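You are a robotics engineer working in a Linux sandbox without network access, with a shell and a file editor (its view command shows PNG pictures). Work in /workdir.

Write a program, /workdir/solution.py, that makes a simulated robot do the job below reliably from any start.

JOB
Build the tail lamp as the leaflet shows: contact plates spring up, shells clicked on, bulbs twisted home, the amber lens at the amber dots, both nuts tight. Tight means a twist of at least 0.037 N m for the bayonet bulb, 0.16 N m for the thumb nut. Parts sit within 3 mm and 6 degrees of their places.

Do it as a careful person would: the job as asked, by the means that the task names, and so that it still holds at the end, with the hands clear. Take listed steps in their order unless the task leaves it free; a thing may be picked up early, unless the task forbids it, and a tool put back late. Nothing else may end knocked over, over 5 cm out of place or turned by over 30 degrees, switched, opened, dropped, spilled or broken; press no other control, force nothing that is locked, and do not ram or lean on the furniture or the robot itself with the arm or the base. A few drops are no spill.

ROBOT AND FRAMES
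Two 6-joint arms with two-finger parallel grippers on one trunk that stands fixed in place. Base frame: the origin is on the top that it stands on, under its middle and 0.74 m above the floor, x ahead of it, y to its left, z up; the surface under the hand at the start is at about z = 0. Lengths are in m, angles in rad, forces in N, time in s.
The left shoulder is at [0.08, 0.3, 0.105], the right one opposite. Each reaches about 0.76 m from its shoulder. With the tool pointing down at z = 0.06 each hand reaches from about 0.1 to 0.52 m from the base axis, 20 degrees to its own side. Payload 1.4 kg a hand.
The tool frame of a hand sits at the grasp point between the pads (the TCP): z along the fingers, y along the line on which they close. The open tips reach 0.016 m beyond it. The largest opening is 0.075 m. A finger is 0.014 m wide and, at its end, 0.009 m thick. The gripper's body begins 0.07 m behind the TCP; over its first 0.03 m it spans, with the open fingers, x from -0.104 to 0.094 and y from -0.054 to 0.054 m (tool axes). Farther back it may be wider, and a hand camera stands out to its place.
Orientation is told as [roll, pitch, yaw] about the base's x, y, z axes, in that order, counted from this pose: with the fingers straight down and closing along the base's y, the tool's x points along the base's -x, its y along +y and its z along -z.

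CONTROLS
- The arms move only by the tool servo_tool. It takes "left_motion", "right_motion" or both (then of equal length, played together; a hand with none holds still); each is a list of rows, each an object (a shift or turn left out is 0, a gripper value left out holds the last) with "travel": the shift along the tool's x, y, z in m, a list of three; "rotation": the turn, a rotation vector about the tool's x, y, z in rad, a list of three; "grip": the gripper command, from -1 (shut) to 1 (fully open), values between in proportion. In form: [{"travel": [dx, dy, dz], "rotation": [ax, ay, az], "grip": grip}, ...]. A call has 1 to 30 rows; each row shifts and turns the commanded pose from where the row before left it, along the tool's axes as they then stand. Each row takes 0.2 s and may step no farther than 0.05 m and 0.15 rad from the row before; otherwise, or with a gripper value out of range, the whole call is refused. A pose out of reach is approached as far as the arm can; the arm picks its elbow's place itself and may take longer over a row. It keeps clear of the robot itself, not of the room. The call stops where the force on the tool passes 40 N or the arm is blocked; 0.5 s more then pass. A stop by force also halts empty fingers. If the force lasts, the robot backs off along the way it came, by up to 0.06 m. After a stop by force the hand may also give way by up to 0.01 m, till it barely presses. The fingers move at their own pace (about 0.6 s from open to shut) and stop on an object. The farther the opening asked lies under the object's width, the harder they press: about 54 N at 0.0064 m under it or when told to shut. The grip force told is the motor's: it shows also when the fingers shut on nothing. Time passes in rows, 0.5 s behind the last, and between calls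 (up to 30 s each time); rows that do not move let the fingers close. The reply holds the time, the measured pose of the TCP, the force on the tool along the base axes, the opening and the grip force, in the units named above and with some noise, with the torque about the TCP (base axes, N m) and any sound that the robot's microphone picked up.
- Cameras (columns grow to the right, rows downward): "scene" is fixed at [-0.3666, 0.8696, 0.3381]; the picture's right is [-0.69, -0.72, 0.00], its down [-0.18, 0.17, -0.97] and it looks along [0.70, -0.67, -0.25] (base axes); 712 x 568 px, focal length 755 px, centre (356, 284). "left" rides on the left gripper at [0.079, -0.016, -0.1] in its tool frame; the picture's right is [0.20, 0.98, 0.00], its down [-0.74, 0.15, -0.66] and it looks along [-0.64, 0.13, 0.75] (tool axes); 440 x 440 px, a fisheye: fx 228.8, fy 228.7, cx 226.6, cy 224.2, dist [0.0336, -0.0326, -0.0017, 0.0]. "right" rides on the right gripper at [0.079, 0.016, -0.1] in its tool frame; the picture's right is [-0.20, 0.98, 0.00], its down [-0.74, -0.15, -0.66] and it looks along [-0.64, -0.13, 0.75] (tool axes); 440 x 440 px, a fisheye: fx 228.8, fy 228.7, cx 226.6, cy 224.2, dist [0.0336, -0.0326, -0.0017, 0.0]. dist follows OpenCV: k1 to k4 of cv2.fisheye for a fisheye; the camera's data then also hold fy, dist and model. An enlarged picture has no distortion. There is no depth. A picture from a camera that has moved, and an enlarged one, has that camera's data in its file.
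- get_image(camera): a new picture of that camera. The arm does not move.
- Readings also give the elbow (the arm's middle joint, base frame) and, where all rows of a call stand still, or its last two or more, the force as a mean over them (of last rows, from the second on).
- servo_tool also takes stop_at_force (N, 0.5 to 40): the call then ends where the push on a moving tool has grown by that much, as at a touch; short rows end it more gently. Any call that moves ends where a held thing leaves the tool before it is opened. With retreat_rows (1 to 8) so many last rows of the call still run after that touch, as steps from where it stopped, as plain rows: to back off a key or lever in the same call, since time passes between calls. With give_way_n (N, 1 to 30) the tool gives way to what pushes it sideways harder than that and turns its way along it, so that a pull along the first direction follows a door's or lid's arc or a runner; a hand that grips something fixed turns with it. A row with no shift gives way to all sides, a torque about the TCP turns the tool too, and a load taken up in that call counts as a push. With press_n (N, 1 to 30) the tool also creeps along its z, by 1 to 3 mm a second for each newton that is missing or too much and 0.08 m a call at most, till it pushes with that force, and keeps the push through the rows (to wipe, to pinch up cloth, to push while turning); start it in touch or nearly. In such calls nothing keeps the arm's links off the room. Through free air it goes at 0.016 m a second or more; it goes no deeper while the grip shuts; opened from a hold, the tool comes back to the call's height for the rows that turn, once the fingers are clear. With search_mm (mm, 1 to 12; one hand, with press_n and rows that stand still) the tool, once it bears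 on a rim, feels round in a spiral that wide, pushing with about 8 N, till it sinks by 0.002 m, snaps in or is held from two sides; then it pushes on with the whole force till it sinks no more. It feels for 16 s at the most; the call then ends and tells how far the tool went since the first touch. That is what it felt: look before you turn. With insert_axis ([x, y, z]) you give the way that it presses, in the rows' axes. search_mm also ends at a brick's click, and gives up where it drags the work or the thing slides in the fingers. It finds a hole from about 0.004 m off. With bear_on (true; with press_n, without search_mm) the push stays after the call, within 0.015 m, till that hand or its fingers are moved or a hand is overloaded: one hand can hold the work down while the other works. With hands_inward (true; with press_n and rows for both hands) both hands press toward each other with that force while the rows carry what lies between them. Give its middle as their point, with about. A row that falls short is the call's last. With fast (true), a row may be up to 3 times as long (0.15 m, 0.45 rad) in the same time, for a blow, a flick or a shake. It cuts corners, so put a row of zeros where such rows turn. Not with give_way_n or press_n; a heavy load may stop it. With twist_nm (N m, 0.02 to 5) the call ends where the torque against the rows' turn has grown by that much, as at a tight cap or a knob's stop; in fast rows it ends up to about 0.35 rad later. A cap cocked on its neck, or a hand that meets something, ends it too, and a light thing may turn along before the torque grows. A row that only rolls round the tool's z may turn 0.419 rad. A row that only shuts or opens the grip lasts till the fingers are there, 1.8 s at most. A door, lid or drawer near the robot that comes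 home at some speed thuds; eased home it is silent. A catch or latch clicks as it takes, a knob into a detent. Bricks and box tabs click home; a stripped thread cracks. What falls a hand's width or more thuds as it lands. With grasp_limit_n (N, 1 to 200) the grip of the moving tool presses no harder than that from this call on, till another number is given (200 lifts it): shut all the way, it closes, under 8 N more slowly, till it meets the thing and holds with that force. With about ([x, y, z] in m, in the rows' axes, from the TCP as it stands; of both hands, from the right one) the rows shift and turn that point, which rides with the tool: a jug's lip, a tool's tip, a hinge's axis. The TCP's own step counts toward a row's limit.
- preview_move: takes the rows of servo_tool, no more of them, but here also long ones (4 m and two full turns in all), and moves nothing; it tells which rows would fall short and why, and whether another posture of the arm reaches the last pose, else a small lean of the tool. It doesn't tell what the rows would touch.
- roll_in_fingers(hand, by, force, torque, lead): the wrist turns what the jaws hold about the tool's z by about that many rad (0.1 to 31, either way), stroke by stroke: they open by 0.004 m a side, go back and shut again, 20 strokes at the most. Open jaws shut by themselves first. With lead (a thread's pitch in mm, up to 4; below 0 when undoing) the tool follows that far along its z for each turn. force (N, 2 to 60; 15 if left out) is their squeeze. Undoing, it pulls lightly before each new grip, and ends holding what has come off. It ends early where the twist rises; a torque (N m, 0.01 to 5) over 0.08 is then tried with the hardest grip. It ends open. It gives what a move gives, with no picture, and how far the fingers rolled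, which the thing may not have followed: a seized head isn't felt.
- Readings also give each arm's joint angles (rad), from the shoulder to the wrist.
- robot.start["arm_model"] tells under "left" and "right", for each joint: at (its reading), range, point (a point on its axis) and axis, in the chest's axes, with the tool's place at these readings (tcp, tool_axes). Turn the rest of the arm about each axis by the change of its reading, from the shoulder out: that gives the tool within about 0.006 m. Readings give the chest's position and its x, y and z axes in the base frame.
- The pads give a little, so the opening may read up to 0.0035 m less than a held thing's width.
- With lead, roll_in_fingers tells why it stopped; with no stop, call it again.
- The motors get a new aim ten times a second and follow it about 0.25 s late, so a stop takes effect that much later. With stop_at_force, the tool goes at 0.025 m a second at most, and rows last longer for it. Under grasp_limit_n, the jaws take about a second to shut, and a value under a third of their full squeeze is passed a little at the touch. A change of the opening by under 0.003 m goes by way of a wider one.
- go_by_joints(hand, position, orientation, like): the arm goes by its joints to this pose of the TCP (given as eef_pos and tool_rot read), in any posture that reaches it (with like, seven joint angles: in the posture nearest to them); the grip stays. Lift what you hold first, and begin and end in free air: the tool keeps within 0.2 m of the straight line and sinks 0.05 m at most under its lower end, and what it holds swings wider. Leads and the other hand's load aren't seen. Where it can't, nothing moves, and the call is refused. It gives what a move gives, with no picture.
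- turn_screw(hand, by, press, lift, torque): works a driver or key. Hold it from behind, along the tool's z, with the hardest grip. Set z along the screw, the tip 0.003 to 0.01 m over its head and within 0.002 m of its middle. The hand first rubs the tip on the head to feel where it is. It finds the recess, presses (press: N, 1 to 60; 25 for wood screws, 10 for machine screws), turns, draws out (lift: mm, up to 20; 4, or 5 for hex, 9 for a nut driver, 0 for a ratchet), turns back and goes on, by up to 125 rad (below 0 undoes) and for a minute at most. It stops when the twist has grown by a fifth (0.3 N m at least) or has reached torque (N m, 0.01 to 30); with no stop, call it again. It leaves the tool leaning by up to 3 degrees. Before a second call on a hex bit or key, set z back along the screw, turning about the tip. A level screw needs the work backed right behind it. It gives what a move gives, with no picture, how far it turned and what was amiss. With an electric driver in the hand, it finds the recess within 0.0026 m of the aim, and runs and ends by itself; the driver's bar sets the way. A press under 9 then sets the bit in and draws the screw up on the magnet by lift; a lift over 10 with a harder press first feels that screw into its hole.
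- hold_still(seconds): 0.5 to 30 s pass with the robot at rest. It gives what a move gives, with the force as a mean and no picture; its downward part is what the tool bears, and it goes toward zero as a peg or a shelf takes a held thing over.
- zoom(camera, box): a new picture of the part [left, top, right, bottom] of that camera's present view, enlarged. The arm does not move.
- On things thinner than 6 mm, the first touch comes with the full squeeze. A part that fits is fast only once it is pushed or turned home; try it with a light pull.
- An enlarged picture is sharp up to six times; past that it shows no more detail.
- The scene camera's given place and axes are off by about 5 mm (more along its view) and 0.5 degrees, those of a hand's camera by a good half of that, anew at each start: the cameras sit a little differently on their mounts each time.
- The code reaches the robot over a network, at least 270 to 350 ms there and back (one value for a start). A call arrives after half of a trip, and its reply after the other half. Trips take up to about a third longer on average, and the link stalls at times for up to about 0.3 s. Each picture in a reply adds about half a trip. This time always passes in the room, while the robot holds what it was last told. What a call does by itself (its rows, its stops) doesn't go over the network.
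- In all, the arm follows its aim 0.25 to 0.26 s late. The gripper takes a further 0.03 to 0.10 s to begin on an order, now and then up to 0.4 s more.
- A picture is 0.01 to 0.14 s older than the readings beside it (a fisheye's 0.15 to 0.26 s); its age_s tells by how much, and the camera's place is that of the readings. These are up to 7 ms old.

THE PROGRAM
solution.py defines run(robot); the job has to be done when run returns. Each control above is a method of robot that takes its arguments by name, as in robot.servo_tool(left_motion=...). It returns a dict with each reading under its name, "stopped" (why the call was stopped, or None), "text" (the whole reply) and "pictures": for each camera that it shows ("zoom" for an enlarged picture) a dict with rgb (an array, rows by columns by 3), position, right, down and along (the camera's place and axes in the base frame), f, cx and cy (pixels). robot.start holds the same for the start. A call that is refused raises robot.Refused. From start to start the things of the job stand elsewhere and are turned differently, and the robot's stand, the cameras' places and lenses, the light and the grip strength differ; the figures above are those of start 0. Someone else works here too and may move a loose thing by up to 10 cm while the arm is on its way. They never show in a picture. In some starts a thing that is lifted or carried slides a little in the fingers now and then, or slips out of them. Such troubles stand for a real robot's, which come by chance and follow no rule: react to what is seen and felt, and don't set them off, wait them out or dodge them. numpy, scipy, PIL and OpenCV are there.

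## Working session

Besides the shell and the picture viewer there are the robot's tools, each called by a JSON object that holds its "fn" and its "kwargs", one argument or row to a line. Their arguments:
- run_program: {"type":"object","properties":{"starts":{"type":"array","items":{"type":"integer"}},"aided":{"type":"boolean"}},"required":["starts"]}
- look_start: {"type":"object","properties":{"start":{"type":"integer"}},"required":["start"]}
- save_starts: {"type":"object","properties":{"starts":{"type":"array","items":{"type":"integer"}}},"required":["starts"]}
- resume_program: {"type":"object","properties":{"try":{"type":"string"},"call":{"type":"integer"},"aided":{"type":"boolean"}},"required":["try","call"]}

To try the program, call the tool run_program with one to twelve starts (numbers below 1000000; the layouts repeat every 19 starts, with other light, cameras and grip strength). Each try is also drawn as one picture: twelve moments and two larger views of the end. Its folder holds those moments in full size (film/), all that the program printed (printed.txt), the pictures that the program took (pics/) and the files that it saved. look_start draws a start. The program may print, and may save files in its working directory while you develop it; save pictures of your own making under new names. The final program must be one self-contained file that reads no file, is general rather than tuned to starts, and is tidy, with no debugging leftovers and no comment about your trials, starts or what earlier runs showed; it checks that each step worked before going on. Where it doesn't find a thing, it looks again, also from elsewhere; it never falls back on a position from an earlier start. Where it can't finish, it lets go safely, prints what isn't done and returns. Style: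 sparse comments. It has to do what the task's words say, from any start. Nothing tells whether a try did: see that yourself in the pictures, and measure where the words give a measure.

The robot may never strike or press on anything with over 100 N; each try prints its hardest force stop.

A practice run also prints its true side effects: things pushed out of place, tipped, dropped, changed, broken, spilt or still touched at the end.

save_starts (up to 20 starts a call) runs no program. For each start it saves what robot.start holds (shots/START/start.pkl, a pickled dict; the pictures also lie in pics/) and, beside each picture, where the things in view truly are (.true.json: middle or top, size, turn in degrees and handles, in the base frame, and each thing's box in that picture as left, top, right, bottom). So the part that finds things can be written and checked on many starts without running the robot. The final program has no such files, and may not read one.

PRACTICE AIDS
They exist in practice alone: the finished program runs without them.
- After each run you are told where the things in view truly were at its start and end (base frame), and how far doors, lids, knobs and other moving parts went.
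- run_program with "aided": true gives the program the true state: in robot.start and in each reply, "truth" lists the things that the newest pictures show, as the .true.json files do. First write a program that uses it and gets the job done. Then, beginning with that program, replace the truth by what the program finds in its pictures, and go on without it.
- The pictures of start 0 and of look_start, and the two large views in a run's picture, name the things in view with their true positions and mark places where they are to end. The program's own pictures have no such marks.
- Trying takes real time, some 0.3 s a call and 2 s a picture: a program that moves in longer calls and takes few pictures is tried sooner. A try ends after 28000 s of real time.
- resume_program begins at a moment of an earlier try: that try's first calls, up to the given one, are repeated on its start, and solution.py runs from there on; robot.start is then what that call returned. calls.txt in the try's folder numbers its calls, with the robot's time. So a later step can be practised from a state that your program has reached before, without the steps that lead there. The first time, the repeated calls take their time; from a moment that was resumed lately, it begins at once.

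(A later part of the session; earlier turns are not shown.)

```bash
cd /workdir; cat src/l_handle.py src/m_fit.py src/n_job.py
```

```text
# ---------------------------------------------------------------- handling parts

def above(arm, tool, height):
    """The pose over a tool pose at which the hand and its load are at a height."""
    return arm.belief.tool(arm.hand, arm.raised(tool, height, arm.body()))


def holds(arm, width):
    return arm.held is not None and abs(arm.opening + 1.5 * MM - width) < 4 * MM


def take(cell, thing, move):
    arm, name = move.arm, thing.kind.name
    cell.engage(arm)
    thing.tried.append((arm.hand, (thing.pose @ move.hold).R))
    arm.travel(above(arm, thing.pose @ move.hold, thing.top + 0.015), move.opening)
    if not sight_thing(arm, thing, 15 * MM):
        raise Failed(f"the {name} is not where it was")
    tool = thing.pose @ move.hold
    up = unit(EZ - tool.R[:, 1] * tool.R[2, 1])
    arm.line(tool.shifted(up * (10 * MM + max(thing.top - tool(EZ * 0.016)[2] - 0.015, 0))), step=8 * MM)
    if not sight_thing(arm, thing, 5 * MM):
        raise Failed(f"the {name} is not where it was")
    tool = thing.pose @ move.hold
    arm.line(tool.shifted(up * 5 * MM), tool, step=5 * MM)
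    if norm(tool.minus(arm.tool)[:3]) > 1.5 * MM:
        arm.line(tool)
    arm.grip(0, grasp_limit_n=thing.kind.squeeze)
    arm.held, arm.grasp = thing, move.hold.inv
    if holds(arm, move.grasp.width):
        arm.line(arm.tool.shifted(EZ * 0.022), step=6 * MM)
        if sight_held(arm) and norm((arm.grasp @ move.hold).p) < 9 * MM:
            thing.tried = []
            return
        arm.line(tool.shifted(EZ * 2 * MM), step=6 * MM, free=False)
    arm.held, thing.pose = None, tool @ move.hold.inv
    raise Failed(f"the fingers missed the {name}")


def let_go(arm, thing):
    """Opens the hand a little and lifts it clear of a thing."""
    arm.held = None
    arm.grip(min(arm.opening + 14 * MM, OPENING))
    arm.line(above(arm, arm.tool, thing.top + 0.012), step=8 * MM)


def put_down(arm, goal):
    thing = arm.held
    arm.travel(goal.shifted(EZ * 0.02) @ arm.grasp.inv)
    sight_held(arm, known=True)
    arm.line(goal.shifted(EZ * 6 * MM) @ arm.grasp.inv, step=5 * MM)
    arm.press(3, 9 * MM)
    arm.relax()
    thing.pose, thing.sure = arm.tool @ arm.grasp, False
    let_go(arm, thing)


def free_place(cell, arm):
    """Where the held thing is most easily put down as it is held, if anywhere."""
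    thing, room = arm.held, cell.room(arm.held)
    spots = cell.spots(room, thing)
    if len(spots):
        goals = stack([Pose(p=spot) for spot in spots])[:, None] @ turns(12) @ resting(thing.model, thing.pose.R)
        costs = strain(arm, room, goals @ arm.grasp.inv, arm.opening + 14 * MM, 0.02) + 5 * norm(goals.p - thing.pose.p)
        if np.isfinite(costs.min()):
            return goals[np.unravel_index(np.argmin(costs), costs.shape)]
    return None


def recover(cell, thing, move, origin):
    """After a mishap: leaves the hand empty and clear, and the thing to be looked at anew."""
    arm, thing.sure = move.arm, False
    for back in (False, True):
        if holds(arm, move.grasp.width) and (thing.kind is not CONTACT or sight_held(arm)):
            thing.pose = arm.tool @ arm.grasp
            with contextlib.suppress(Failed):
                return put_down(arm, origin if back else free_place(cell, arm) or origin)
    if arm.held:
        thing.pose = Pose(p=flat(arm.tool(arm.grasp.p))) if thing.kind is not FRAME else arm.tool @ arm.grasp
        if holds(arm, move.grasp.width) and thing.kind is not CONTACT:
            arm.press(3, 0.06)
    let_go(arm, thing)


# ---------------------------------------------------------------- fitting a part into the lamp

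class Fitter:
    """Sets the part in a hand into its place at y along the lamp."""

    def __init__(self, move, y):
        self.move, self.arm, self.cell, self.y = move, move.arm, move.arm.cell, y
        self.thing, self.kind, self.fitting = self.arm.held, self.arm.held.kind, self.arm.held.kind.fitting
        self.spin = Pose(self.cell.belief.lamp().R.T @ move.goal.R)

    def place(self, height, state=None):
        return self.cell.belief.lamp(state) @ Pose(p=[0, self.y * MM, height])

    def tool(self, height, turn=0.0):
        """The tool's pose with the part's foot at a height over its place, turned clockwise."""
        return self.place(height) @ self.spin @ Pose(rot(-EZ * turn)) @ self.arm.grasp.inv

    @property
    def height(self):
        return self.arm.tool(self.arm.grasp.p)[2]

    @property
    def snapped(self):
        return self.cell.sounds[-1:] == ["snap"]

    def look(self):
        """Measures the lamp and the held part; a bulb's shell or a nut's stud is taken from the same close view."""
        arm = self.arm
        view = arm.look()
        arm.sight_lamp(view)
        points = (arm.tool @ arm.grasp)(np.vstack(self.thing.model.solids()))
        if self.kind.twist:
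            mark, height, kind, y = (SHELL, SOCKET.fitting.rest, SOCKET, self.y) if self.kind is LIGHT else (STUD, 0, FRAME, 0)
            view = arm.zoom(np.vstack([points, self.place(height)(np.vstack(mark.solids()))]), 5 * MM)
            under = next((thing for thing in self.cell.things if thing.kind is kind and thing.seat == y), None)
            arm.calibrate(arm.unblocked(view, under), mark, lambda state: self.place(height, state), 20)
        elif self.kind is not FRAME:
            view = arm.zoom(points, 9 * MM)
        if not sight_held(arm, view, known=True):
            raise Failed(f"the {self.kind.name} is not to be seen in the hand")

    def approach(self):
        """Down to just over the rim; the bezel hides the jig, so that is first looked at from beside it."""
        arm, halts = self.arm, self.fitting.halts
        arm.travel(above(arm, self.tool(halts[0] - 0.01).shifted(-EX * 0.09 * (self.kind is FRAME)), halts[0]))
        self.look()
        if halts[0] > self.fitting.rim + 0.025:
            arm.line(above(arm, self.tool(halts[0] - 4 * MM), 0))
        for height in halts[1:]:
            arm.line(self.tool(height), step=3 * MM)
            self.look()

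    def enter(self, search):
        """From over the rim down till it bears, feeling round if it may be stuck; tells whether it is in."""
        arm, fitting = self.arm, self.fitting
        arm.line(self.tool(fitting.rim + 7 * MM), step=4 * MM)
        self.look()
        arm.settle(self.tool(fitting.rim + 2.5 * MM))
        self.cell.sounds.clear()
        arm.press(fitting.push, fitting.rim - fitting.bears + 3 * MM)
        if self.kind is SOCKET:
            if not self.snapped:
                arm.press(fitting.push, 0.04, search_mm=search)
            if not self.snapped and self.height < fitting.inside:
                arm.press(22)
            return self.snapped
        if self.height < fitting.inside and self.kind is not THUMB:
            return True
        return arm.press(8, 0.04, search_mm=search) and self.height < fitting.inside + 2.5 * MM

    def turn(self, level, start, end, sink=0.0, **options):
        """Turns the hand about the part, sinking on the way; tells at which angle a twist stopped it, if one did."""
        angles = np.linspace(start, end, int(abs(end - start) / 0.135) + 2)
        tools = [self.tool(height, turn) for height, turn in zip(np.linspace(level, level - sink, len(angles)), angles)]
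        if self.arm.trace(tools[1:], **options):
            return angles[np.argmax([np.trace(tool.R @ self.arm.tool.R.T) for tool in tools])]
        return None

    def tighten(self):
        """Turns the part stroke by stroke till a fresh grip meets the twist at once; tells whether it did."""
        arm, twist, fitting = self.arm, self.kind.twist, self.fitting
        reach = longest_stroke(arm, self.cell.room(self.thing), self.place(fitting.rest), self.move.grasp)[2]
        reach = np.clip(reach, 0.6, twist.least + 50 * DEG)
        arm.relax()
        first, turned = self.height, 0.0

        def level(angle):
            return first - min(twist.pitch * angle / (2 * np.pi), fitting.bears - fitting.rest)
        for _ in range(int(twist.most / reach) + 4):
            sink = level(turned) - level(turned + reach) + 0.7 * MM
            stop = self.turn(level(turned), 0, reach, sink, free=False, twist_nm=twist.torque)
            if stop is not None and stop < 30 * DEG and turned > twist.least:
                return True
            turned += reach if stop is None else stop
            arm.relax() if stop is not None else None
            arm.grip(self.move.grasp.width + 9 * MM)
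            arm.grasp = self.move.hold.inv
            self.turn(level(turned), reach if stop is None else stop, 0)
            arm.grip(0, grasp_limit_n=self.kind.squeeze)
            if not holds(arm, self.move.grasp.width):
                raise Failed(f"the {self.kind.name} has come off")
        return False

    def sits_well(self):
        """Looks at a part that has been let go; only one that is plainly seen amiss is not believed to be in."""
        seat = self.thing.pose
        self.arm.sight_lamp()
        if not sight_thing(self.arm, self.thing, 5 * MM, askew=True):
            return True
        error = self.thing.pose.minus(seat)
        return norm(error[:2]) < 3.5 * MM and error[2] < 4.5 * MM and norm(error[3:5]) < 5 * DEG

    def run(self):
        arm, thing, kind = self.arm, self.thing, self.kind
        self.approach()
        for search in (3, 4, 5, None):
            if search is None:
                raise Failed(f"the {kind.name} does not go into its place")
            if self.enter(search):
                break
            arm.relax()
        thing.pose = self.place(self.fitting.rest) @ self.spin
        try:
            thing.firm = not kind.twist or self.tighten()
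            for force in (10, 20):
                if kind is LIGHT and self.cell.sounds[-1:] == ["pop"]:
                    arm.press(force)
            arm.relax()
        finally:
            let_go(arm, thing)
        if self.snapped if kind is SOCKET else kind.twist or self.sits_well():
            thing.seat, thing.pose = self.y, self.place(self.fitting.rest) @ self.spin


# ---------------------------------------------------------------- the job

STEPS = ((CONTACT, SOCKETS), (SOCKET, SOCKETS), (LIGHT, SOCKETS), (AMBER, SOCKETS[:1]), (RED, SOCKETS[1:2]),
         (WHITE, SOCKETS[2:]), (FRAME, (0,)), (THUMB, STUDS))


def empty_places(cell, kind, places):
    return [y for y in places if not any(thing.kind is kind and thing.seat == y for thing in cell.things)]


def advance(cell, kind, empty):
    """Takes one step toward filling a place: a look, a move across the table or the fitting itself."""
    alike = sorted((thing for thing in cell.things if thing.seat is None and thing.kind.shade == kind.shade
                    and (thing.kind is kind or not thing.sure)), key=lambda thing: (thing.kind is not kind, -thing.votes))
    if not alike:
        return survey(cell)
    loose = [thing for thing in alike[:len(empty)] if thing.kind is alike[0].kind and thing.votes >= 0.5 * alike[0].votes]
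    y = max(empty, key=lambda y: norm(cell.seat(kind, y).p - np.mean([thing.middle for thing in loose], 0)))
    thing = min(loose, key=lambda thing: norm(thing.middle - cell.seat(kind, y).p) - 0.1 * thing.sure)
    for other, place in itertools.product(loose, empty):
        if norm(flat(other.middle - cell.seat(kind, place).p)) < 0.03:
            thing, y = other, place
    if not thing.sure:
        return examine(cell, thing)
    lowest = thing.points[:, 2].min()
    origin = thing.pose = thing.pose.shifted(-EZ * lowest * (lowest < 4 * MM))
    room = cell.room(thing)
    move = plan(cell.arms, room, thing, cell.seat(kind, y), cell.spots(room, thing))
    if np.isinf(move.cost):
        thing.sure = False
        raise Failed(f"the {kind.name} cannot be reached")
    try:
        take(cell, thing, move)
        if move.final:
            Fitter(move, y).run()
        else:
            put_down(move.arm, move.goal)
    except Failed:
        recover(cell, thing, move, origin)
        raise


def fill(cell, kind, places):
    trouble = None
    for _ in range(15 * len(places)):
        if not empty_places(cell, kind, places):
            return
        try:
            advance(cell, kind, empty_places(cell, kind, places))
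        except Failed as error:
            trouble = error
    if empty_places(cell, kind, places):
        raise trouble or Failed(f"no {kind.name} is to be found")


def run(robot):
    cell = Cell(robot)
    try:
        for arm in cell.arms:
            arm.sight_fingers(arm.view(robot.start["pictures"][arm.hand]))
        survey(cell, first=True)
        for kind, places in STEPS:
            fill(cell, kind, places)
    except Failed as error:
        print("Stopped:", error)
    for arm in cell.arms:
        if not arm.parked:
            with contextlib.suppress(Failed):
                cell.park(arm)
    undone = [f"{len(empty)} x {kind.name}" for kind, places in STEPS for empty in [empty_places(cell, kind, places)] if empty]
    undone += [f"a {thing.kind.name} may not be tight" for thing in cell.things if thing.seat is not None and not thing.firm]
    print("Not done: " + ", ".join(undone) if undone else "The tail lamp is built.")
```

```bash
cd /workdir; cat src/f_belief.py src/j_survey.py src/k_examine.py
```

```text
# ---------------------------------------------------------------- calibration

class Calibration:
    """A Kalman filter over the lamp's place and each arm's errors, fed by what the hand cameras see."""
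    ARM = dict(offset=[2.2 * DEG] * 6, gain=[0.004] * 6, sag=[0.5 * DEG] * 3, base=[1.5 * MM, 1.5 * MM, 0.7 * MM],
               mount=[3.5 * MM] * 3 + [0.3 * DEG] * 3, play=np.array([0.1, 0.1, 0.1, 0.2, 0.2, 0.25]) * DEG,
               drift=[0.15 * DEG] * 6, flex=[0.3 * MM] * 3 + [0.05 * DEG] * 3)

    def __init__(self, links, mounts):
        self.links, self.mounts = links, mounts
        sigma, self.slots = [0.05, 0.05, 0.3], {}
        for hand, (name, values) in itertools.product(HANDS, self.ARM.items()):
            self.slots[hand, name] = np.arange(len(values)) + len(sigma)
            sigma += list(values)
        self.sigma = np.array(sigma)
        self.x, self.P = np.zeros(len(sigma)), np.diag(self.sigma ** 2)

    def joint_errors(self, hand, q, x):
        part = {name: x[self.slots[hand, name]] for name in self.ARM}
        _, tip, points, _ = self.links[hand].chain(q)
        out = norm(flat(np.concatenate([points[..., 1:4, :], tip[..., None, :]], -2) - points[..., :1, :]))
        levers = (out[..., 3:] - out[..., :3]) / [0.3, 0.3, 0.15] - [1, 0.8, 0.3]
        errors = part["offset"] + part["play"] + part["drift"] + part["gain"] * (q - [0, 0.3, 1.6, 1.1, 0, 0])
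        errors[..., 1:4] += part["sag"] * levers
        return errors

    def tool(self, hand, q, x=None):
        """The true pose of a tool whose joints read q."""
        x = self.x if x is None else x
        pose = self.links[hand].pose(q + self.joint_errors(hand, q, x))
        return pose.shifted(x[self.slots[hand, "base"]]).moved(x[self.slots[hand, "flex"]])

    def joints(self, hand, R, p):
        """The joint readings that put a tool at true poses."""
        flex = self.x[self.slots[hand, "flex"]]
        true = self.links[hand].joints(rot(-flex[3:]) @ R, p - self.x[self.slots[hand, "base"]] - flex[:3])
        return true - self.joint_errors(hand, true - self.joint_errors(hand, true, self.x), self.x)

    def mount(self, hand, x=None):
        return self.mounts[hand].moved((self.x if x is None else x)[self.slots[hand, "mount"]])

    def camera(self, hand, q, x=None):
        return self.tool(hand, q, x) @ self.mount(hand, x)

    def lamp(self, x=None):
        x = self.x if x is None else x
        return Pose(rot(EZ * x[2]), flat(x[:3]))

    def forget(self, hand, travel):
        """Lets the errors that depend on posture and load fade as the joints travel."""
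        for name, keep in (("play", np.exp(-travel / (2 * DEG))), ("drift", np.exp(-travel.max() / (40 * DEG))),
                           ("flex", np.exp(-travel.max() / (5 * DEG)))):
            i = self.slots[hand, name]
            keep = np.minimum(np.broadcast_to(keep, len(i)), 0.97)
            self.x[i] *= keep
            self.P[i] *= keep[:, None]
            self.P[:, i] *= keep
            self.P[i, i] += (1 - keep ** 2) * self.sigma[i] ** 2

    def slopes(self, hand, q, thing):
        """How a thing's pose, a function of the state, would seem to move in the hand's camera."""
        camera, pose = self.camera(hand, q), thing(self.x)
        H = np.zeros((6, len(self.x)))
        for i in np.concatenate([range(3)] + [self.slots[hand, name] for name in self.ARM]):
            x = self.x + 1e-6 * (np.arange(len(self.x)) == i)
            H[:, i] = (camera @ self.camera(hand, q, x).inv @ thing(x)).minus(pose) * 1e6
        return H

    def doubt(self, H):
        return H @ self.P @ H.T + np.linalg.inv(spread(0.15 * MM, 0.05 * DEG))

    def absorb(self, H, change, info):
        """Takes in a fit that moved by change from its prior doubt(H) on the information info."""
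        prior = np.linalg.inv(self.doubt(H))
        gain = self.P @ H.T @ prior
        self.x += gain @ change
        self.P -= gain @ (self.doubt(H) - np.linalg.inv(prior + info)) @ gain.T


# ---------------------------------------------------------------- surveying the table

TINT = np.array([[1 / 3, 1 / 3, 1 / 3], [-1, 0, 1], [-0.5, 1, -0.5]])
COARSE = GROUND[::2, ::2]

# The least and greatest width (mm) of a blob of each shade, and the height of its middle.
BLOBS = dict(amber=(35, 80, 30), red=(35, 80, 30), white=(35, 80, 30), slate=(22, 52, 20), brass=(7, 32, 9), dark=(13, 36, 5))
Blob = namedtuple("Blob", "shade place width")

# Swing and posture (degrees) of the left arm from which its camera looks down on the table.
NEAR, MID, FAR = (-10, 99, 96, 0, 0), (-8, 82, 96, 15, 100), (12, 68, 96, -14, -105)
INNER = [(0, *MID), (-30, *MID), (-60, *MID), (-45, *FAR), (-15, *FAR), (-55, *NEAR), (-5, *NEAR)]
OUTER = [(15, *FAR), (45, *FAR), (75, *FAR), (85, *MID), (55, *MID), (25, *MID), (45, *NEAR)]


def disc(size):
    return cv2.getStructuringElement(cv2.MORPH_ELLIPSE, (int(size) | 1,) * 2)


def table_colour(views):
    ground = COARSE[::2, ::2].reshape(-1, 3)
    ground = ground[(np.abs(ground[:, 0] - 0.3) < 0.2) & (np.abs(ground[:, 1]) < 0.45)]
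    colours = []
    for view in views:
        u = view.pixels(ground)
        colours.append(sample(view.log, u[view.shows(u) & (norm(ground - view.pose.p) < 0.45)]))
    return np.median(np.vstack(colours) @ TINT.T, 0)


def shades(view, table):
    """Masks of the colours that tell things apart, by lightness, blueness and greenness beyond the table's."""
    tints = np.float32(view.log @ TINT.T - table)
    light, blue, green = cv2.split(tints)
    _, soft_blue, soft_green = cv2.split(cv2.GaussianBlur(tints, (0, 0), 1.2))
    amber = (blue < -1.1) & (green > 0)
    return dict(amber=amber, red=green < -0.3, brass=(green > 0.09) & (blue < -0.22) & ~amber,
                white=(soft_blue > 0.12) & (soft_blue < 0.29) & (light > -0.25),
                slate=(blue > 0.27) & (blue < 0.6) & (green < 0) & (light > -1),
                dark=(light < -0.75) & (blue > -0.35), jig=blue > 0.6,
                grey=(soft_blue > 0.07) & (soft_blue < 0.3) & (light > -0.9) & (light < 0.1),
                wood=(soft_blue < -0.2) & (np.abs(soft_green) < 0.09),
                table=(soft_blue > -0.15) & (soft_blue < 0.09) & (np.abs(soft_green) < 0.05) & (light > -0.75))


def blobs(view, masks):
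    found = []
    for shade, (least, most, z) in BLOBS.items():
        mask = cv2.morphologyEx(np.uint8(masks[shade] & (view.hidden == 0)), cv2.MORPH_CLOSE, disc(5 if shade == "dark" else 3))
        _, _, boxes, centres = cv2.connectedComponentsWithStats(cv2.morphologyEx(mask, cv2.MORPH_OPEN, disc(3)))
        for (x, y, w, h, area), centre in zip(boxes[1:], centres[1:]):
            place = view.on_plane(centre, z * MM)
            size = 1 / view.scale(place) / MM
            width = 2 * np.sqrt(area / np.pi) * size
            if least < width < most and max(w, h) * size < 1.4 * most and norm(place - view.pose.p) < 0.5:
                found.append(Blob(shade, place, width))
    return found


def from_above(view, images, z):
    """Images of a view laid on the coarse ground grid at a height; zero where the view does not show it."""
    u = view.pixels(COARSE + EZ * z)
    shown = view.shows(u) & (norm(COARSE - view.pose.p) < 0.55)
    return np.array([sample(np.float32(image), u) * shown for image in images])


def best_rectangle(evidence, half):
    """Where a rectangle holds most evidence and its surroundings least: a score and its pose."""
    along = steps(np.hypot(*half) + 0.015, 2 * Room.CELL)
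    grid, tries = np.dstack(np.meshgrid(along, along)), []
    for yaw in np.arange(-90, 90, 4) * DEG:
        outside = (np.abs(grid @ rot(EZ * yaw)[:2, :2]) - half).max(-1)
        kernel = np.float32(np.where(outside < 0, 1, -1.0 * (outside < 0.015)))
        score = cv2.filter2D(np.float32(evidence), -1, kernel, borderType=cv2.BORDER_CONSTANT) / (outside < 0).sum()
        tries.append((score.max(), Pose(rot(EZ * yaw), COARSE.reshape(-1, 3)[score.argmax()])))
    return max(tries, key=lambda t: t[0])


def visit(cell, arm, stations):
    """Pictures from those stations that lie within the span of the work."""
    side, views = np.sign(arm.link.base[1]), []
    low, high = cell.span()
    for station in stations:
        q = np.radians(station) * [side, 1, 1, 1, side, side]
        _, tip, points, axes = arm.link.chain(q)
        ends = np.array([tip, points[4] + 0.06 * axes[4]])[:, 1]
        if station in INNER or (ends.min() - 0.06 > low and ends.max() < high):
            if not views and arm.tool.p[2] < 0.11:
                arm.travel(cell.belief.tool(arm.hand, q), OPENING)
            else:
                arm.follow(np.linspace(arm.q, q, 30), OPENING)
            views.append((arm, arm.look()))
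    return views


def find_lamp(cell, views):
    """Finds the blue jig, calibrates both arms on it and tells its ends apart by the amber dots."""
    belief = cell.belief
    maps = []
    for arm, view in views:
        masks = shades(view, arm.table)
        maps.append(from_above(arm.unblocked(view), [np.where(masks["jig"], 1, np.where(masks["dark"], 0.3, -1))], 8 * MM)[0])
    bluest = np.argsort([-(evidence > 0.5).sum() for evidence in maps])[:4]
    _, pose, first = max(((*best_rectangle(maps[i], (0.052, 0.165)), views[i][1]) for i in bluest), key=lambda t: t[0])
    belief.x[:3] = *pose.p[:2], unrot(pose.R)[2]

    def worth(arm, view):
        return len(in_picture(arm.unblocked(view), LAMP, belief.lamp())[0]) / norm(view.pose.p - belief.lamp().p)
    sighted = []
    for arm, view in sorted(views, key=lambda pair: -worth(*pair) - 1e4 * (pair[1] is first)):
        belief.forget(arm.hand, np.ones(6))
        if worth(arm, view) > 300 and arm.sight_lamp(view, 50):
            sighted.append((arm, view))
    for hand in HANDS:
        belief.forget(hand, np.ones(6))
    if len(sighted) < 2:
        raise Failed("the lamp's back is not to be seen")
    dots = np.array([[(x, k * 108, 16) for x in (-18, 18)] for k in (1, -1)]) * MM
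    warmth = []
    for arm, view in sighted:
        view = arm.unblocked(view)
        u = view.pixels(belief.lamp()(dots))
        warmth.append(np.where(view.shows(u), sample(view.log, u) @ TINT[1], np.nan))
    belief.x[2] += np.pi * np.argmin(np.nanmedian(np.array(warmth).transpose(1, 0, 2).reshape(2, -1), 1))


def map_ground(cell, bare, wood):
    """Boards are low; anything wide is taken to be as high as a carton and to rise behind, as the leaflet does."""
    bare, wood = (cv2.resize(np.uint8(mask), Room.SHAPE[::-1], interpolation=cv2.INTER_NEAREST) for mask in (bare, wood))
    _, labels, boxes, _ = cv2.connectedComponentsWithStats(cv2.morphologyEx(bare, cv2.MORPH_OPEN, disc(5)), connectivity=4)
    cell.bare = labels == 1 + np.argmax(boxes[1:, 4])
    taken = ~cell.bare & ~Room.under(cell.belief.lamp()(block((-60, -175, 0), (60, 175, 0)))) & (GROUND[..., 0] > 0.13)
    wide = cv2.morphologyEx(np.uint8(taken), cv2.MORPH_OPEN, disc(0.095 / Room.CELL))
    for _ in range(7):
        wide = cv2.dilate(wide, np.ones((3, 3))) & taken
    cell.fixtures = np.float32(np.where(wide, 0.135 + Room.CELL * np.cumsum(wide, 1), 0.01 * wood))


def likely_kind(shade, width):
    return THUMB if shade == "brass" and width > 19.5 else next(kind for kind in KINDS if kind.shade == shade)


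def plausible(cell, shade, place):
    """Whether a blob may be a loose part rather than a bit of the robot, the lamp or the surroundings."""
    x, y, _ = np.abs(cell.belief.lamp().inv(place))
    low, high = cell.span()
    on_lamp = x < 0.036 and y < 0.146 and (shade == "dark" or min(abs(y - 0.108), y, abs(y - 0.066)) < 0.012 and x < 0.024)
    on_robot = any(Room.under(corners)[Room.index(place)] for corners in cell.robot_parts)
    return not (on_lamp or on_robot) and place[0] > 0.02 and low < place[1] < high and cell.fixtures[Room.index(place)] < 0.1


def note_blobs(cell, found, seen):
    """Adds a thing for each cluster of blobs that no bigger thing accounts for."""
    clusters = []
    for blob in found:
        near = [c for c in clusters if c[0].shade == blob.shade and norm(np.median([b.place for b in c], 0) - blob.place) < 0.024]
        (near[0] if near else clusters.append([]) or clusters[-1]).append(blob)
    for cluster in sorted(clusters, key=lambda c: (list(BLOBS).index(c[0].shade), -len(c))):
        shade, place = cluster[0].shade, flat(np.median([blob.place for blob in cluster], 0))
        row, column = Room.index(place)
        votes = len(cluster) / (seen[row // 2, column // 2] + 1)
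        covered = any(np.min(norm(flat(thing.points - place))) < 0.012 or norm(flat(thing.middle - place)) < 0.03
                      if thing.kind is not FRAME else (np.abs(thing.pose.inv(place))[:2] < (0.045, 0.15)).all()
                      for thing in cell.things)
        if votes > 0.2 and not covered and plausible(cell, shade, place):
            cell.things.append(Thing(likely_kind(shade, np.median([blob.width for blob in cluster])), Pose(p=place), votes))


def note_bezel(cell, views, evidence):
    low, high = cell.span()
    evidence = evidence * (cell.fixtures[::2, ::2] < 0.05) * (COARSE[..., 0] > 0.1) * (COARSE[..., 1] > low) * (COARSE[..., 1] < high)
    for _ in range(3):
        _, pose = best_rectangle(evidence, (0.029, 0.138))
        evidence[Room.under(pose(block((-40, -150, 0), (40, 150, 0))))[::2, ::2]] = 0
        pose = pose.shifted(EZ * 0.014)
        shown = sorted(views, key=lambda view: -len(in_picture(view, BEZEL, pose)[0]) / norm(view.pose.p - pose.p))
        for view in shown[:3]:
            fit = locate(view, BEZEL, pose, spread([0.02, 0.02, 0.008], [2 * DEG, 2 * DEG, 6 * DEG]), 0.035, 0.01, 6 * DEG)
            if fit.share > 0.55 and fit.count > 100:
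                cell.things.append(Thing(FRAME, fit.pose, 1.0))
                return


def survey(cell, first=False):
    """Looks over the whole table with both hands, maps it and notes every loose thing anew."""
    views = []
    for stations in (INNER, OUTER):
        for arm in cell.arms:
            if not first:
                cell.engage(arm)
            views += visit(cell, arm, stations)
        if first and stations is INNER:
            for arm in cell.arms:
                arm.table = table_colour([arm.unblocked(view) for owner, view in views if owner is arm])
            find_lamp(cell, views)
    cell.things = [thing for thing in cell.things if thing.seat is not None]
    sums, found, clear = 0, [], []
    for arm, view in views:
        masks = shades(view, arm.table)
        clear.append(arm.unblocked(view))
        found += blobs(clear[-1], masks)
        sums += np.vstack([from_above(clear[-1], [masks["table"], masks["wood"], masks["grey"] | True], 0),
                           from_above(clear[-1], [masks["grey"] - 0.5 * masks["table"]], 0.017)])
    table, wood, seen, grey = sums
    if first:
        map_ground(cell, table > 0.35 * seen, wood > 0.5 * seen)
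    if not any(thing.kind is FRAME for thing in cell.things):
        note_bezel(cell, clear, grey / np.maximum(seen, 2))
    note_blobs(cell, found, seen)


# ---------------------------------------------------------------- recognising a part from close by

def plate_guesses(view, dark, place):
    """The poses that put three of a contact plate's rivets on copper spots and explain its black disc best."""
    size = view.scale(place) * MM
    inside = cv2.morphologyEx(np.uint8(dark & (view.hidden == 0)), cv2.MORPH_OPEN, disc(1.5 * size))
    inside = cv2.erode(cv2.dilate(inside, disc(9 * size)), disc(11 * size))
    warmth = (view.smooth[..., 0] - view.smooth[..., 2]) * inside
    copper = cv2.GaussianBlur(warmth, (0, 0), 1.2 * size) - cv2.GaussianBlur(warmth, (0, 0), 2.6 * size)
    spots = np.argwhere((copper == cv2.dilate(copper, disc(6 * size))) & (copper > 0.5))[:, ::-1]
    spots = spots[norm(spots - view.pixels(place)) < 18 * size]
    spots = spots[np.argsort(-copper[spots[:, 1], spots[:, 0]])[:6]]
    if len(spots) < 3:
        return []
    frame = turn_onto(EZ, place - view.pose.p)
    rays = view.rays(spots) @ frame
    seen = np.array(list(itertools.combinations(rays[:, :2] / rays[:, 2:], 3)))
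    triples = np.array(list(itertools.permutations(PLATE.rivets * MM + EZ, 3)))
    affine = np.linalg.solve(triples[:, None], seen).reshape(-1, 3, 2)
    _, stretch, axes = np.linalg.svd(affine[:, :2].transpose(0, 2, 1))
    distance = 1 / stretch[:, :1]
    slant = axes[:, 1] * np.sqrt(1 - (stretch[:, 1:] * distance) ** 2 + 1e-9)
    xy = np.concatenate([np.dstack([affine[:, :2] * distance[..., None], k * slant]) for k in (-1, 1)])
    R = frame @ np.dstack([xy[:, 0], xy[:, 1], np.cross(xy[:, 0], xy[:, 1])])
    face = view.pose.p + np.tile(np.c_[affine[:, 2] * distance, distance], (2, 1)) @ frame.T
    up = R[..., 2] @ frame[:, 2] < 0
    poses = Pose(R, face - R[..., 2] * 4 * MM * up[:, None])

    def seen_at(image, points, origins):
        return sample(np.float32(image), view.pixels(points * MM @ R.transpose(0, 2, 1) + origins[:, None])).mean(1)
    score = (2 * seen_at(np.clip(copper / copper.max() * 2, -1, 1), PLATE.rivets, face) + seen_at(dark, spokes(24) * 12, face)
             - seen_at(dark, spokes(24) * 16, poses.p + R[..., 2] * 2 * MM) - (np.abs(face[:, 2] - 0.012) > 0.03))
    guesses = []
    for i in np.argsort(-score)[:80]:
        if len(guesses) < 14 and all(norm(poses[i].minus(other)[3:]) > 10 * DEG for other in guesses):
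            guesses.append(poses[i])
    return guesses + [Pose(turn_onto(pose.z, EZ) @ pose.R, pose.p) for pose in guesses if pose.z[2] > 0.8][:3]


def round_guesses(view, kind, place):
    """The poses in which a turned part may stand or lie where a blob of its colour is seen."""
    lying = [spin.R @ rot(EY * kind.lying * DEG) for spin in turns(24)]
    poses = [resting(kind.model, R) for R in [np.eye(3), rot(EX * np.pi)] + lying]
    coloured = EZ * 9 * MM if kind is LIGHT else kind.model.middle
    return [pose.shifted(flat(view.on_plane(view.pixels(place), pose(coloured)[2]) - pose(coloured))) for pose in poses]


def merit(fit):
    return fit.count * (1.5 - 0.5 / max(fit.share, 0.01)) * (1.25 if fit.pose.z[2] > 0.7 else 1)


def recognise(view, table, blob):
    """The kind and the fit that explain a close view of a blob best."""
    size = view.scale(blob.place) * MM
    if blob.shade == CONTACT.shade:
        guesses = plate_guesses(view, shades(view, table)["dark"], blob.place)
        for _ in range(2):
            fits = [(CONTACT, fit_edges([view], PLATE, pose, spread(8 * MM, 10 * DEG), 1.5 * size)) for pose in guesses]
            guesses = [fit.pose for _, fit in sorted(fits, key=lambda pair: -merit(pair[1]))[:6]]
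    else:
        guesses = [(kind, pose) for kind in KINDS if kind.shade == blob.shade for pose in round_guesses(view, kind, blob.place)]
        scores = [slide_edges(view, kind.model, pose, 9 * size, 0.6 * size)[1] + (pose.z[2] > 0.9) for kind, pose in guesses]
        fits = []
        for kind, pose in [guesses[i] for i in np.argsort(scores)[::-1][:6]]:
            sway = 1 * DEG + 6 * DEG * EZ * (abs(pose.z[2]) < 0.9)
            fits.append((kind, locate(view, kind.model, pose, spread([0.01, 0.01, 0.004], sway), 0.01, 0.012)))
    return max(fits, key=lambda pair: merit(pair[1]), default=(None, Fit(None, 0.0, 0, None)))


def sight_thing(arm, thing, across, least=0.42, askew=False):
    """Looks closely at a thing that lies where it is believed, give or take across, and corrects its pose."""
    view = arm.unblocked(arm.look() if thing.kind is FRAME else arm.zoom(thing.points, across + 4 * MM), thing)
    doubt = arm.belief.doubt(arm.belief.slopes(arm.hand, view.q, lambda x: thing.pose))
    tilt = (0.5 if thing.pose.z[2] > 0.999 and not askew else 3) * DEG
    spin = (0.5 if isinstance(thing.model, Round) and thing.upright else 6) * DEG
    doubt += np.diag([across, across, (3 if askew else 1.5) * MM, tilt, tilt, spin]) ** 2
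    fit = locate(view, thing.model, thing.pose, np.linalg.inv(doubt), across, 2 * np.sqrt(doubt[2, 2]))
    if fit.share > least:
        thing.pose = fit.pose
    return fit.share > least


def sight_held(arm, view=None, known=False):
    """Measures how the held thing sits in the fingers, between which it may have slid or swung."""
    thing = arm.held
    thing.pose = arm.tool @ arm.grasp
    view = arm.unblocked(view or (arm.look() if thing.kind is FRAME else arm.zoom(thing.points, 9 * MM)), thing)
    tool = arm.belief.tool(arm.hand, view.q)
    axes = np.kron(np.eye(2), tool.R)

    def prior(slide, swing):
        return axes @ spread([slide, 0.7 * MM, slide], [1 * DEG, swing, 1 * DEG]) @ axes.T
    best = locate(view, thing.model, tool @ arm.grasp, prior((1 if known else 2.5) * MM, 1.5 * DEG), 4 * MM, 4 * MM)
    if best.share < 0.6 or thing.kind is FRAME:
        pinch = Pose(p=EZ * 9 * MM)
        for swing in np.radians([0, -5, 5, -10, 10, -18, 18]):
            pose = tool @ pinch @ Pose(rot(EY * swing)) @ pinch.inv @ arm.grasp
            fit = locate(view, thing.model, pose, prior(5 * MM, 4 * DEG), 10 * MM, 5 * MM * (swing == 0))
            if fit.count > 1.1 * best.count and fit.share > best.share:
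                best = fit
    if best.share > 0.35:
        arm.grasp, thing.pose = tool.inv @ best.pose, best.pose
    return best.share > 0.35


def unclaimed_blobs(cell, arm, view, thing):
    """Blobs of a thing's colour near where it was that are no other thing's, the nearest first."""
    def claimed(blob):
        gap = min(norm(flat(blob.place - thing.middle)), 0.03)
        return any(norm(flat(blob.place - other.middle)) < gap for other in cell.things
                   if other.kind.shade == blob.shade and other is not thing)
    found = [blob for blob in blobs(view, shades(view, arm.table)) if blob.shade == thing.kind.shade
             and norm(blob.place - thing.middle) < 0.14 and plausible(cell, blob.shade, blob.place) and not claimed(blob)]
    return sorted(found, key=lambda blob: norm(blob.place - thing.middle))


def examine(cell, thing):
    """Looks at a thing, from several sides if need be, till its kind and pose are sure; forgets it if they are not."""
    used, thing.sure = [], False
    for _ in range(3 if thing.votes > 0.4 else 1):
        arm, tool = cell.viewpoint(thing.middle, 0.08, used)
        cell.engage(arm)
        arm.travel(tool, OPENING)
        used.append(arm.belief.camera(arm.hand, arm.q).p)
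        if thing.kind is FRAME:
            thing.sure = sight_thing(arm, thing, 0.03, 0.55)
        else:
            for blob in unclaimed_blobs(cell, arm, arm.unblocked(arm.look(), thing), thing)[:2]:
                view = arm.zoom(blob.place[None], np.hypot(thing.model.radius, thing.model.height / 2) + 0.012)
                kind, fit = recognise(arm.unblocked(view, thing), arm.table, blob)
                if fit.share > 0.5:
                    thing.kind, thing.pose, thing.sure = kind, fit.pose, True
                    break
        if thing.sure:
            if angle(thing.pose.z, EZ) < 6 * DEG:
                thing.pose.R = turn_onto(thing.pose.z, EZ) @ thing.pose.R
            thing.votes = 1.0
            return
    cell.things.remove(thing)
```

```bash
cd /workdir; cat dev/rec.py; cat dev/x26.py; cat dev/off.py; cat mk.sh lg.sh ev.sh; ls; ls tries 2>/dev/null | tail -5
```

```text
# ---- development recorder
import pickle, time, os
from PIL import Image
np.set_printoptions(linewidth=200,suppress=True,precision=1)
LOG=open('log.txt','w');N=[0];CPU=[0];SC=np.array([MM]*3+[DEG]*3)
def P(*a): print(N[0],*a,file=LOG,flush=True)
_call=Cell.call
def _c(self,name,**k):
    CPU[0]=time.process_time()
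    r=_call(self,name,**k);N[0]+=1
    if name not in('get_image','zoom'):
        h=k.get('hand') or ('left' if 'left_motion' in k else 'right');a=self.arms[HANDS.index(h)]
        extra=[l for l in r['text'].split('\n') if l and not l.startswith(('left_','right_','t:','chest','left joint','right joint'))]
        opt={x:y for x,y in k.items() if not x.endswith('motion') and x not in('hand','insert_axis')};extra=[l for l in extra if not l.startswith(('stopped','stops so far'))]
        if name!='preview_move': P(' ',h[0],len(k.get(h+'_motion',[])),'t%.0f'%r['t'],a.tool.p*1000,'F',np.round(a.force).astype(int),'w%.1f'%(a.opening*1000),opt or '',r['stopped'] or '',extra or '')
    elif 'heard' in r['text']: P('  pic',[l for l in r['text'].split('\n') if 'heard' in l])
    return r
Cell.call=_c
def _draw(v,model,pose,text):
    k=440/v.size.max();im=cv2.resize((255*(v.rgb/255)**.7*(1-.3*v.hidden[...,None])).astype('uint8'),None,fx=k,fy=k)
    for u in in_picture(v,model,pose)[1]: cv2.circle(im,tuple(np.round(((u+.5)*k-.5)*16).astype(int).tolist()),8,(255,0,255),-1,cv2.LINE_AA,4)
    cv2.putText(im,text,(3,14),0,.45,(255,255,0),1,cv2.LINE_AA);return im
_locate=locate
def locate(view,model,pose,prior,across,deep=0.,turn=0.):
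    f=_locate(view,model,pose,prior,across,deep,turn);name={id(SHELL):'shell',id(LENS):'lens',id(BULB):'bulb',id(NUT):'nut',id(STUD):'stud'}.get(id(model),type(model).__name__)
    P('   fit',name,'%.2f'%f.share,f.count,f.pose.p*1000,'d',f.pose.minus(pose)/SC)
    os.makedirs('fit',exist_ok=True);Image.fromarray(_draw(view,model,f.pose,'%d %s %.2f'%(N[0],name,f.share))).save('fit/%03d_%s.jpg'%(N[0],name),quality=88)
    pickle.dump((view.pose.R,view.pose.p,f.pose.R,f.pose.p,pose.R,pose.p,np.packbits(view.hidden),prior,across,deep),open('fit/%03d_%s.pkl'%(N[0],name),'wb'))
    return f
NAMED={'bulb contact plate':CONTACT,'socket shell':SOCKET,'bayonet bulb':LIGHT,'amber lens':AMBER,'red lens':RED,'white lens':WHITE,'bezel':FRAME,'thumb nut':THUMB}
def checkpoint(cell,name):
    b=cell.belief;T=lambda p:p and (p.R,p.p)
    d=dict(n=N[0],x=b.x,P=b.P,start=cell.start0,things=[(t.kind.name,T(t.pose),t.seat,t.sure,t.votes,t.tried) for t in cell.things],fix=cell.fixtures,bare=cell.bare,
           arms=[(T(a.aim),T(a.read),a.q,a.opening,a.held and cell.things.index(a.held),T(a.grasp),a.table,a.parked) for a in cell.arms])
    pickle.dump(d,open('ck_%s.pkl'%name,'wb'));P('== checkpoint',name,'cpu %.0f'%CPU[0])
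def restore(robot,path):
    d=pickle.load(open('/workdir/runs/'+path,'rb'))
    class R: start=d['start']
    cell=Cell(R);cell.robot=robot;cell.start0=d['start'];cell.belief.x,cell.belief.P=d['x'],d['P'];N[0]=d['n'];cell.fixtures,cell.bare=d['fix'],d['bare'];K={k.name:k for k in KINDS}
    for n,p,*s in d['things']: t=Thing(K[n],Pose(*p));t.seat,t.sure,t.votes,t.tried=s;cell.things.append(t)
    for a,(aim,read,q,o,h,g,a.table,a.parked) in zip(cell.arms,d['arms']):
        a.aim,a.read,a.q,a.opening=Pose(*aim),Pose(*read),q,o;a.held=None if h is None else cell.things[h];a.grasp=g and Pose(*g)
    return cell
def wrap(owner,name,before=None,after=None):
    d=owner if isinstance(owner,dict) else None;f=d[name] if d else getattr(owner,name)
    def g(*a,**k):
        if before: before(*a,**k)
        try: r=f(*a,**k)
        except Failed as e:
            if not hasattr(e,'told'): e.told=1;P('FAILED in',name,e)
            raise
        if after: after(r,*a,**k)
        return r
    if d: d[name]=g
    else: setattr(owner,name,g)
TRUE={}
def _truth(r,cell,*a,**k):
    tr=r.get('truth') or []
    if isinstance(tr,dict): tr=tr['things']
    if a[0] in('get_image','zoom'):
        TRUE['all']=tr
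        for t in tr:
            if 'back' in t['name']: TRUE['back']=np.array(t['centre'])*[1,1,0]
wrap(Cell,'call',after=_truth)
def T(f,tag,new=False):
    arm=f.arm
    if new and TRUE.get('all'): arm.cell.call('get_image',camera=arm.hand)
    s=TRUE.get('back',arm.cell.belief.lamp().p)+[0,f.y*MM,0];pose=arm.tool@arm.grasp;est=arm.belief.lamp().inv(pose.p)-[0,f.y*MM,0]
    tr=[(*np.round((np.array(t['centre'])-s)*1000).astype(int).tolist()[:2],round(t['foot_top_z'][0]*1000),t['yaw'],t['tilt']) for t in TRUE.get('all',[]) if norm((np.array(t['centre'])-s)[:2])<.025 and NAMED.get(t['name']) is f.kind]
    P('>>',tag,f.kind.name.replace(' ','_'),f.y,arm.hand[0],'est',est*1000,'tilt %.0f'%(angle(pose.z,EZ)/DEG),'toolx',arm.tool.R[:2,0],'true',*(tr[0] if tr else ''))
def _turn(r,f,h,a,b,*x,**k):
    arm=f.arm
    if b>a:
        P('>> stroke %.0f'%(b/DEG),'stop',None if r is None else round(r/DEG),'Tz %.2f'%arm.torque[2],'off',(arm.tool(arm.grasp.p)-f.place(h).p)*1000)
        f.n=getattr(f,'n',0)+1
        if r is not None or f.n%4==1: T(f,'turned',True)
G=globals()
wrap(Cell,'__init__',after=lambda r,c,robot:setattr(c,'start0',{k:v for k,v in robot.start.items() if k!='truth'}))
wrap(Fitter,'look',after=lambda r,f:T(f,'look'));wrap(Fitter,'enter',after=lambda r,f,*a:T(f,'entered' if r else 'STUCK',True));wrap(Fitter,'turn',after=_turn);wrap(Fitter,'sits_well',after=lambda r,f:P('>> sits',r,f.thing.pose.minus(f.place(f.fitting.rest)@f.spin)/SC))
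wrap(Fitter,'run',after=lambda r,f:(T(f,'LEFT',True),checkpoint(f.cell,'%s%d'%(f.kind.name.split()[-1],f.y))))
wrap(G,'take',lambda c,t,m:P('## take',t.kind.name,t.middle*1000,'tilt %.0f'%(angle(t.pose.z,EZ)/DEG),m.arm.hand,'cost %.1f lean %.0f'%(m.cost,angle(m.hold.z,-EZ)/DEG),'final' if m.final else ('to',m.goal.p*1000,int(angle(m.goal.z,EZ)/DEG))))
wrap(G,'examine',lambda c,t:P('## examine',t.kind.name,t.middle*1000,'%.2f'%t.votes));wrap(G,'recognise',after=lambda r,*a:P('   recognised',r[0] and r[0].name,'%.2f'%r[1].share,r[0] and (r[1].pose.p*1000,int(angle(r[1].pose.z,EZ)/DEG))))
wrap(G,'survey',lambda *a,**k:P('## survey'),lambda r,c,**k:(P([(t.kind.name.split()[-1],round(float(t.votes),2),*np.int32(t.middle/MM)[:2].tolist()) for t in c.things]),checkpoint(c,'survey')))
for _n in('advance','put_down'): wrap(G,_n)
wrap(G,'recover',lambda *a:P('## recover'))
wrap(Arm,'settle',after=lambda r,a,g,*x,**k:P('   settled',a.tool.minus(g)/SC,'lead',a.lead/SC))
def which(robot):
    if not os.path.exists('/tmp/cams.pkl'): return -1
    return int(np.argmin(norm(pickle.load(open('/tmp/cams.pkl','rb'))-robot.start['pictures']['scene']['position'])))
def sweep_test(cell,y,shift):
    g=THUMB.grasps[0];room=cell.room();seat=cell.seat(THUMB,y)
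    arm,(cost,goal,reach)=min(((a,longest_stroke(a,room,seat,g)) for a in cell.arms),key=lambda t:t[1][0]);cell.engage(arm)
    goal=goal.shifted(cell.belief.lamp().R[:,1]*-np.sign(y)*shift*MM);T_=lambda a:goal@Pose(rot(-EZ*a))@g.pose
    arm.travel(above(arm,T_(reach/2),.06),.0326);arm.sight_lamp();arm.line(T_(reach/2).shifted(EZ*.015));arm.sight_lamp();arm.line(T_(reach/2),step=4*MM)
    for k in (1,-1):
        a=reach/2
        while True:
            b=a+k*18*DEG;t=T_(b)
            if arm.link.margin(arm.joints(t.R,t.p))<2*DEG: break
            arm.trace([T_(x) for x in np.linspace(a,b,4)[1:]],free=False);a=b;e=arm.tool.minus(t)/SC
            P('>> sweep y%d shift%d flare-to-lens %.0f'%(y,shift,angle(-flat(t.R[:,0]),-np.sign(y)*cell.belief.lamp().R[:,1])/DEG),e[:3])
            if norm(e[:3])>4: break
        arm.trace([T_(x) for x in np.linspace(a,reach/2,20)[1:]])
    arm.line(above(arm,arm.tool,.06));return arm
def lens_test(cell,arm,y):
    lamp=cell.belief.lamp();R=lamp.R@TOOL_DOWN
    if R[0,0]>0: R=rot(EZ*np.pi)@R
    for d in (0,10,17,23,28):
        t=Pose(R,lamp([0,(y+np.sign(y)*d)*MM,.101]))
        if arm.link.margin(arm.joints(t.R,t.p))<0: P('>> lens test out of reach');break
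        if d==0: arm.travel(t,0.);arm.sight_lamp()
        arm.line(t);arm.press(2,.03);P('>> lens top d',d,'tip',(lamp.inv(arm.tool(EZ*.016))-[0,y*MM,0])*1000);arm.line(t)
_tighten=Fitter.tighten
def tighten(f):
    r=_tighten(f);P('>> tight',r)
    if f.kind is THUMB and ST in(6,13,12) and len(empty_places(f.cell,THUMB,STUDS))==1:
        arm=f.arm;h=f.height
        for sq,tq in ((25,None),(35,None),(200,.35),(200,.5),(200,None)):
            arm.relax();arm.grip(.033)
            angles=np.linspace(0,2,30);a=angles[np.argmax([np.trace(f.tool(h,x).R@arm.tool.R.T) for x in angles])]
            f.turn(h,a+.01,0);arm.grip(0,grasp_limit_n=sq);P('>> escalate',sq,tq);f.n=0;f.turn(h,0,.6,free=False,**({'twist_nm':tq} if tq else {}))
    return r
Fitter.tighten=tighten
def run(robot):
    global ST
    cell=Cell(robot);ST=which(robot);P('start',ST)
    for arm in cell.arms: arm.sight_fingers(arm.view(robot.start["pictures"][arm.hand]))
    survey(cell,first=True)
    try:
        if ST in (3,6,7,12,13,9):
            for kind,places in STEPS[3:7]: fill(cell,kind,places)
            if ST in(3,7,12):
                try:
                    y=125*(-1 if ST==3 else 1);sweep_test(cell,y,0);arm=sweep_test(cell,y,6);lens_test(cell,arm,66*np.sign(y))
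                except Failed as e: P('test failed',e)
            fill(cell,*STEPS[7])
        else:
            for kind,places in STEPS[:3]: fill(cell,kind,places)
    except Failed as e: P('STOPPED',e)
_approach=Fitter.approach
def approach(f):
    if f.kind is FRAME: f.fitting=f.fitting._replace(halts=np.array([88,78,72,66,60,55,50])*MM)
    _approach(f)
Fitter.approach=approach
def _cap(cell,kind,places,f=fill):
    n=0
    while empty_places(cell,kind,places):
        n+=1
        if n>5*len(places)+4 or N[0]>620: raise Failed('budget '+kind.name)
        try: advance(cell,kind,empty_places(cell,kind,places))
        except Failed: pass
fill=_cap
# offline: cell from a checkpoint with a kinematic robot
exec(open('/workdir/dev/dv.py').read())
import os
os.makedirs('/tmp/off',exist_ok=True);os.chdir('/tmp/off')
_r=open('/workdir/dev/rec.py').read();N=[0];SC=np.array([MM]*3+[DEG]*3)
exec(_r[_r.index('def restore'):_r.index('def wrap')])
class Kin:
    class Refused(Exception): pass
    def __init__(s): s.trail=[];s.t=0
    def servo_tool(s,**k):
        h='left' if 'left_motion' in k else 'right';a=s.cell.arms[HANDS.index(h)];p=s.pose.setdefault(h,a.aim);w=a.opening
        for row in k[h+'_motion']:
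            p=p@Pose(rot(row['rotation']),row['travel']);s.trail.append((h,a.link.joints(p.R,p.p)))
            if 'grip' in row: w=(row['grip']+1)/2*.075
        s.pose[h]=p
        return {'t':0,'stopped':None,'text':'',h+'_eef_pos':p.p,h+'_tool_rot':Rotation.from_matrix(p.R@TOOL_DOWN).as_euler('xyz'),h+'_grip_width':w,h+'_wrist_force':[0]*3,h+'_ft_torque':[0]*3}
def ck(path):
    r=Kin();c=restore(r,path);r.cell=c;r.pose={};return c
def pic(run,name):
    m=json.load(open(f'/workdir/runs/{run}/pics/{name}.json'));return m
def put_at_picture(cell,run,name,hand):
    m=pic(run,name);a=cell.arms[HANDS.index(hand)];cam=Pose(np.array([m['right'],m['down'],m['along']]).T,m['position'])
    a.is_at(cam@cell.belief.mounts[hand].inv);a.aim=a.read;return a
def show_room(cell,out='/tmp/a.png',without=None,pts=None,box=(0,.75,-.8,.8)):
    room=cell.room(without);h=np.zeros(Room.SHAPE)
    for k in range(len(room.field)): h[room.field[k]<=0]=k+1
    im=cv2.applyColorMap(np.uint8(np.sqrt(h/30)*255),cv2.COLORMAP_VIRIDIS)[...,::-1].copy();im[cell.bare&(h==0)]=(200,200,200)
    if pts is not None: im[Room.index(np.array(pts))]=(255,0,0)
    (x0,y0),(x1,y1)=np.int32(Room.cells(np.array([[box[0],box[2]],[box[1],box[3]]])));im=im[y0:y1,x0:x1].transpose(1,0,2)[::-1,::-1]
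    Image.fromarray(cv2.resize(im,None,fx=2,fy=2,interpolation=cv2.INTER_NEAREST)).save(out)
#!/bin/sh
cd /workdir; cat src/[a-z]_*.py dev/rec.py "$@" > solution.py; python3 -m py_compile solution.py
#!/bin/sh
# lg.sh RUN FROM TO
awk -v a=${2:-0} -v b=${3:-99999} '$1>=a && $1<=b' runs/$1/log.txt | sed -e "s/, 'insert_axis.*]}/}/" -e "s/np.float[0-9]*//g; s/array//g; s/[(),']//g" -e 's/  */ /g' -e 's/\.0 / /g; s/\[ /[/g; s/servo //; s/\. / /g; s/\[stops so far.*//' | cut -c1-${W:-170}
#!/bin/sh
# ev.sh RUN FROM TO : events only
W=${W:-170} ./lg.sh $1 $2 $3 | grep -E '>>|##|FAILED|STOPPED|recognised|heard|Error' | grep -vE "${X:->> look|>> LEFT}" | sed -e 's/toolx \[[^]]*\]//'
__pycache__
dev
ev.sh
lg.sh
mk.sh
mont.py
old
pics
runs
shots
solution.py
src
start0
tab.py
```

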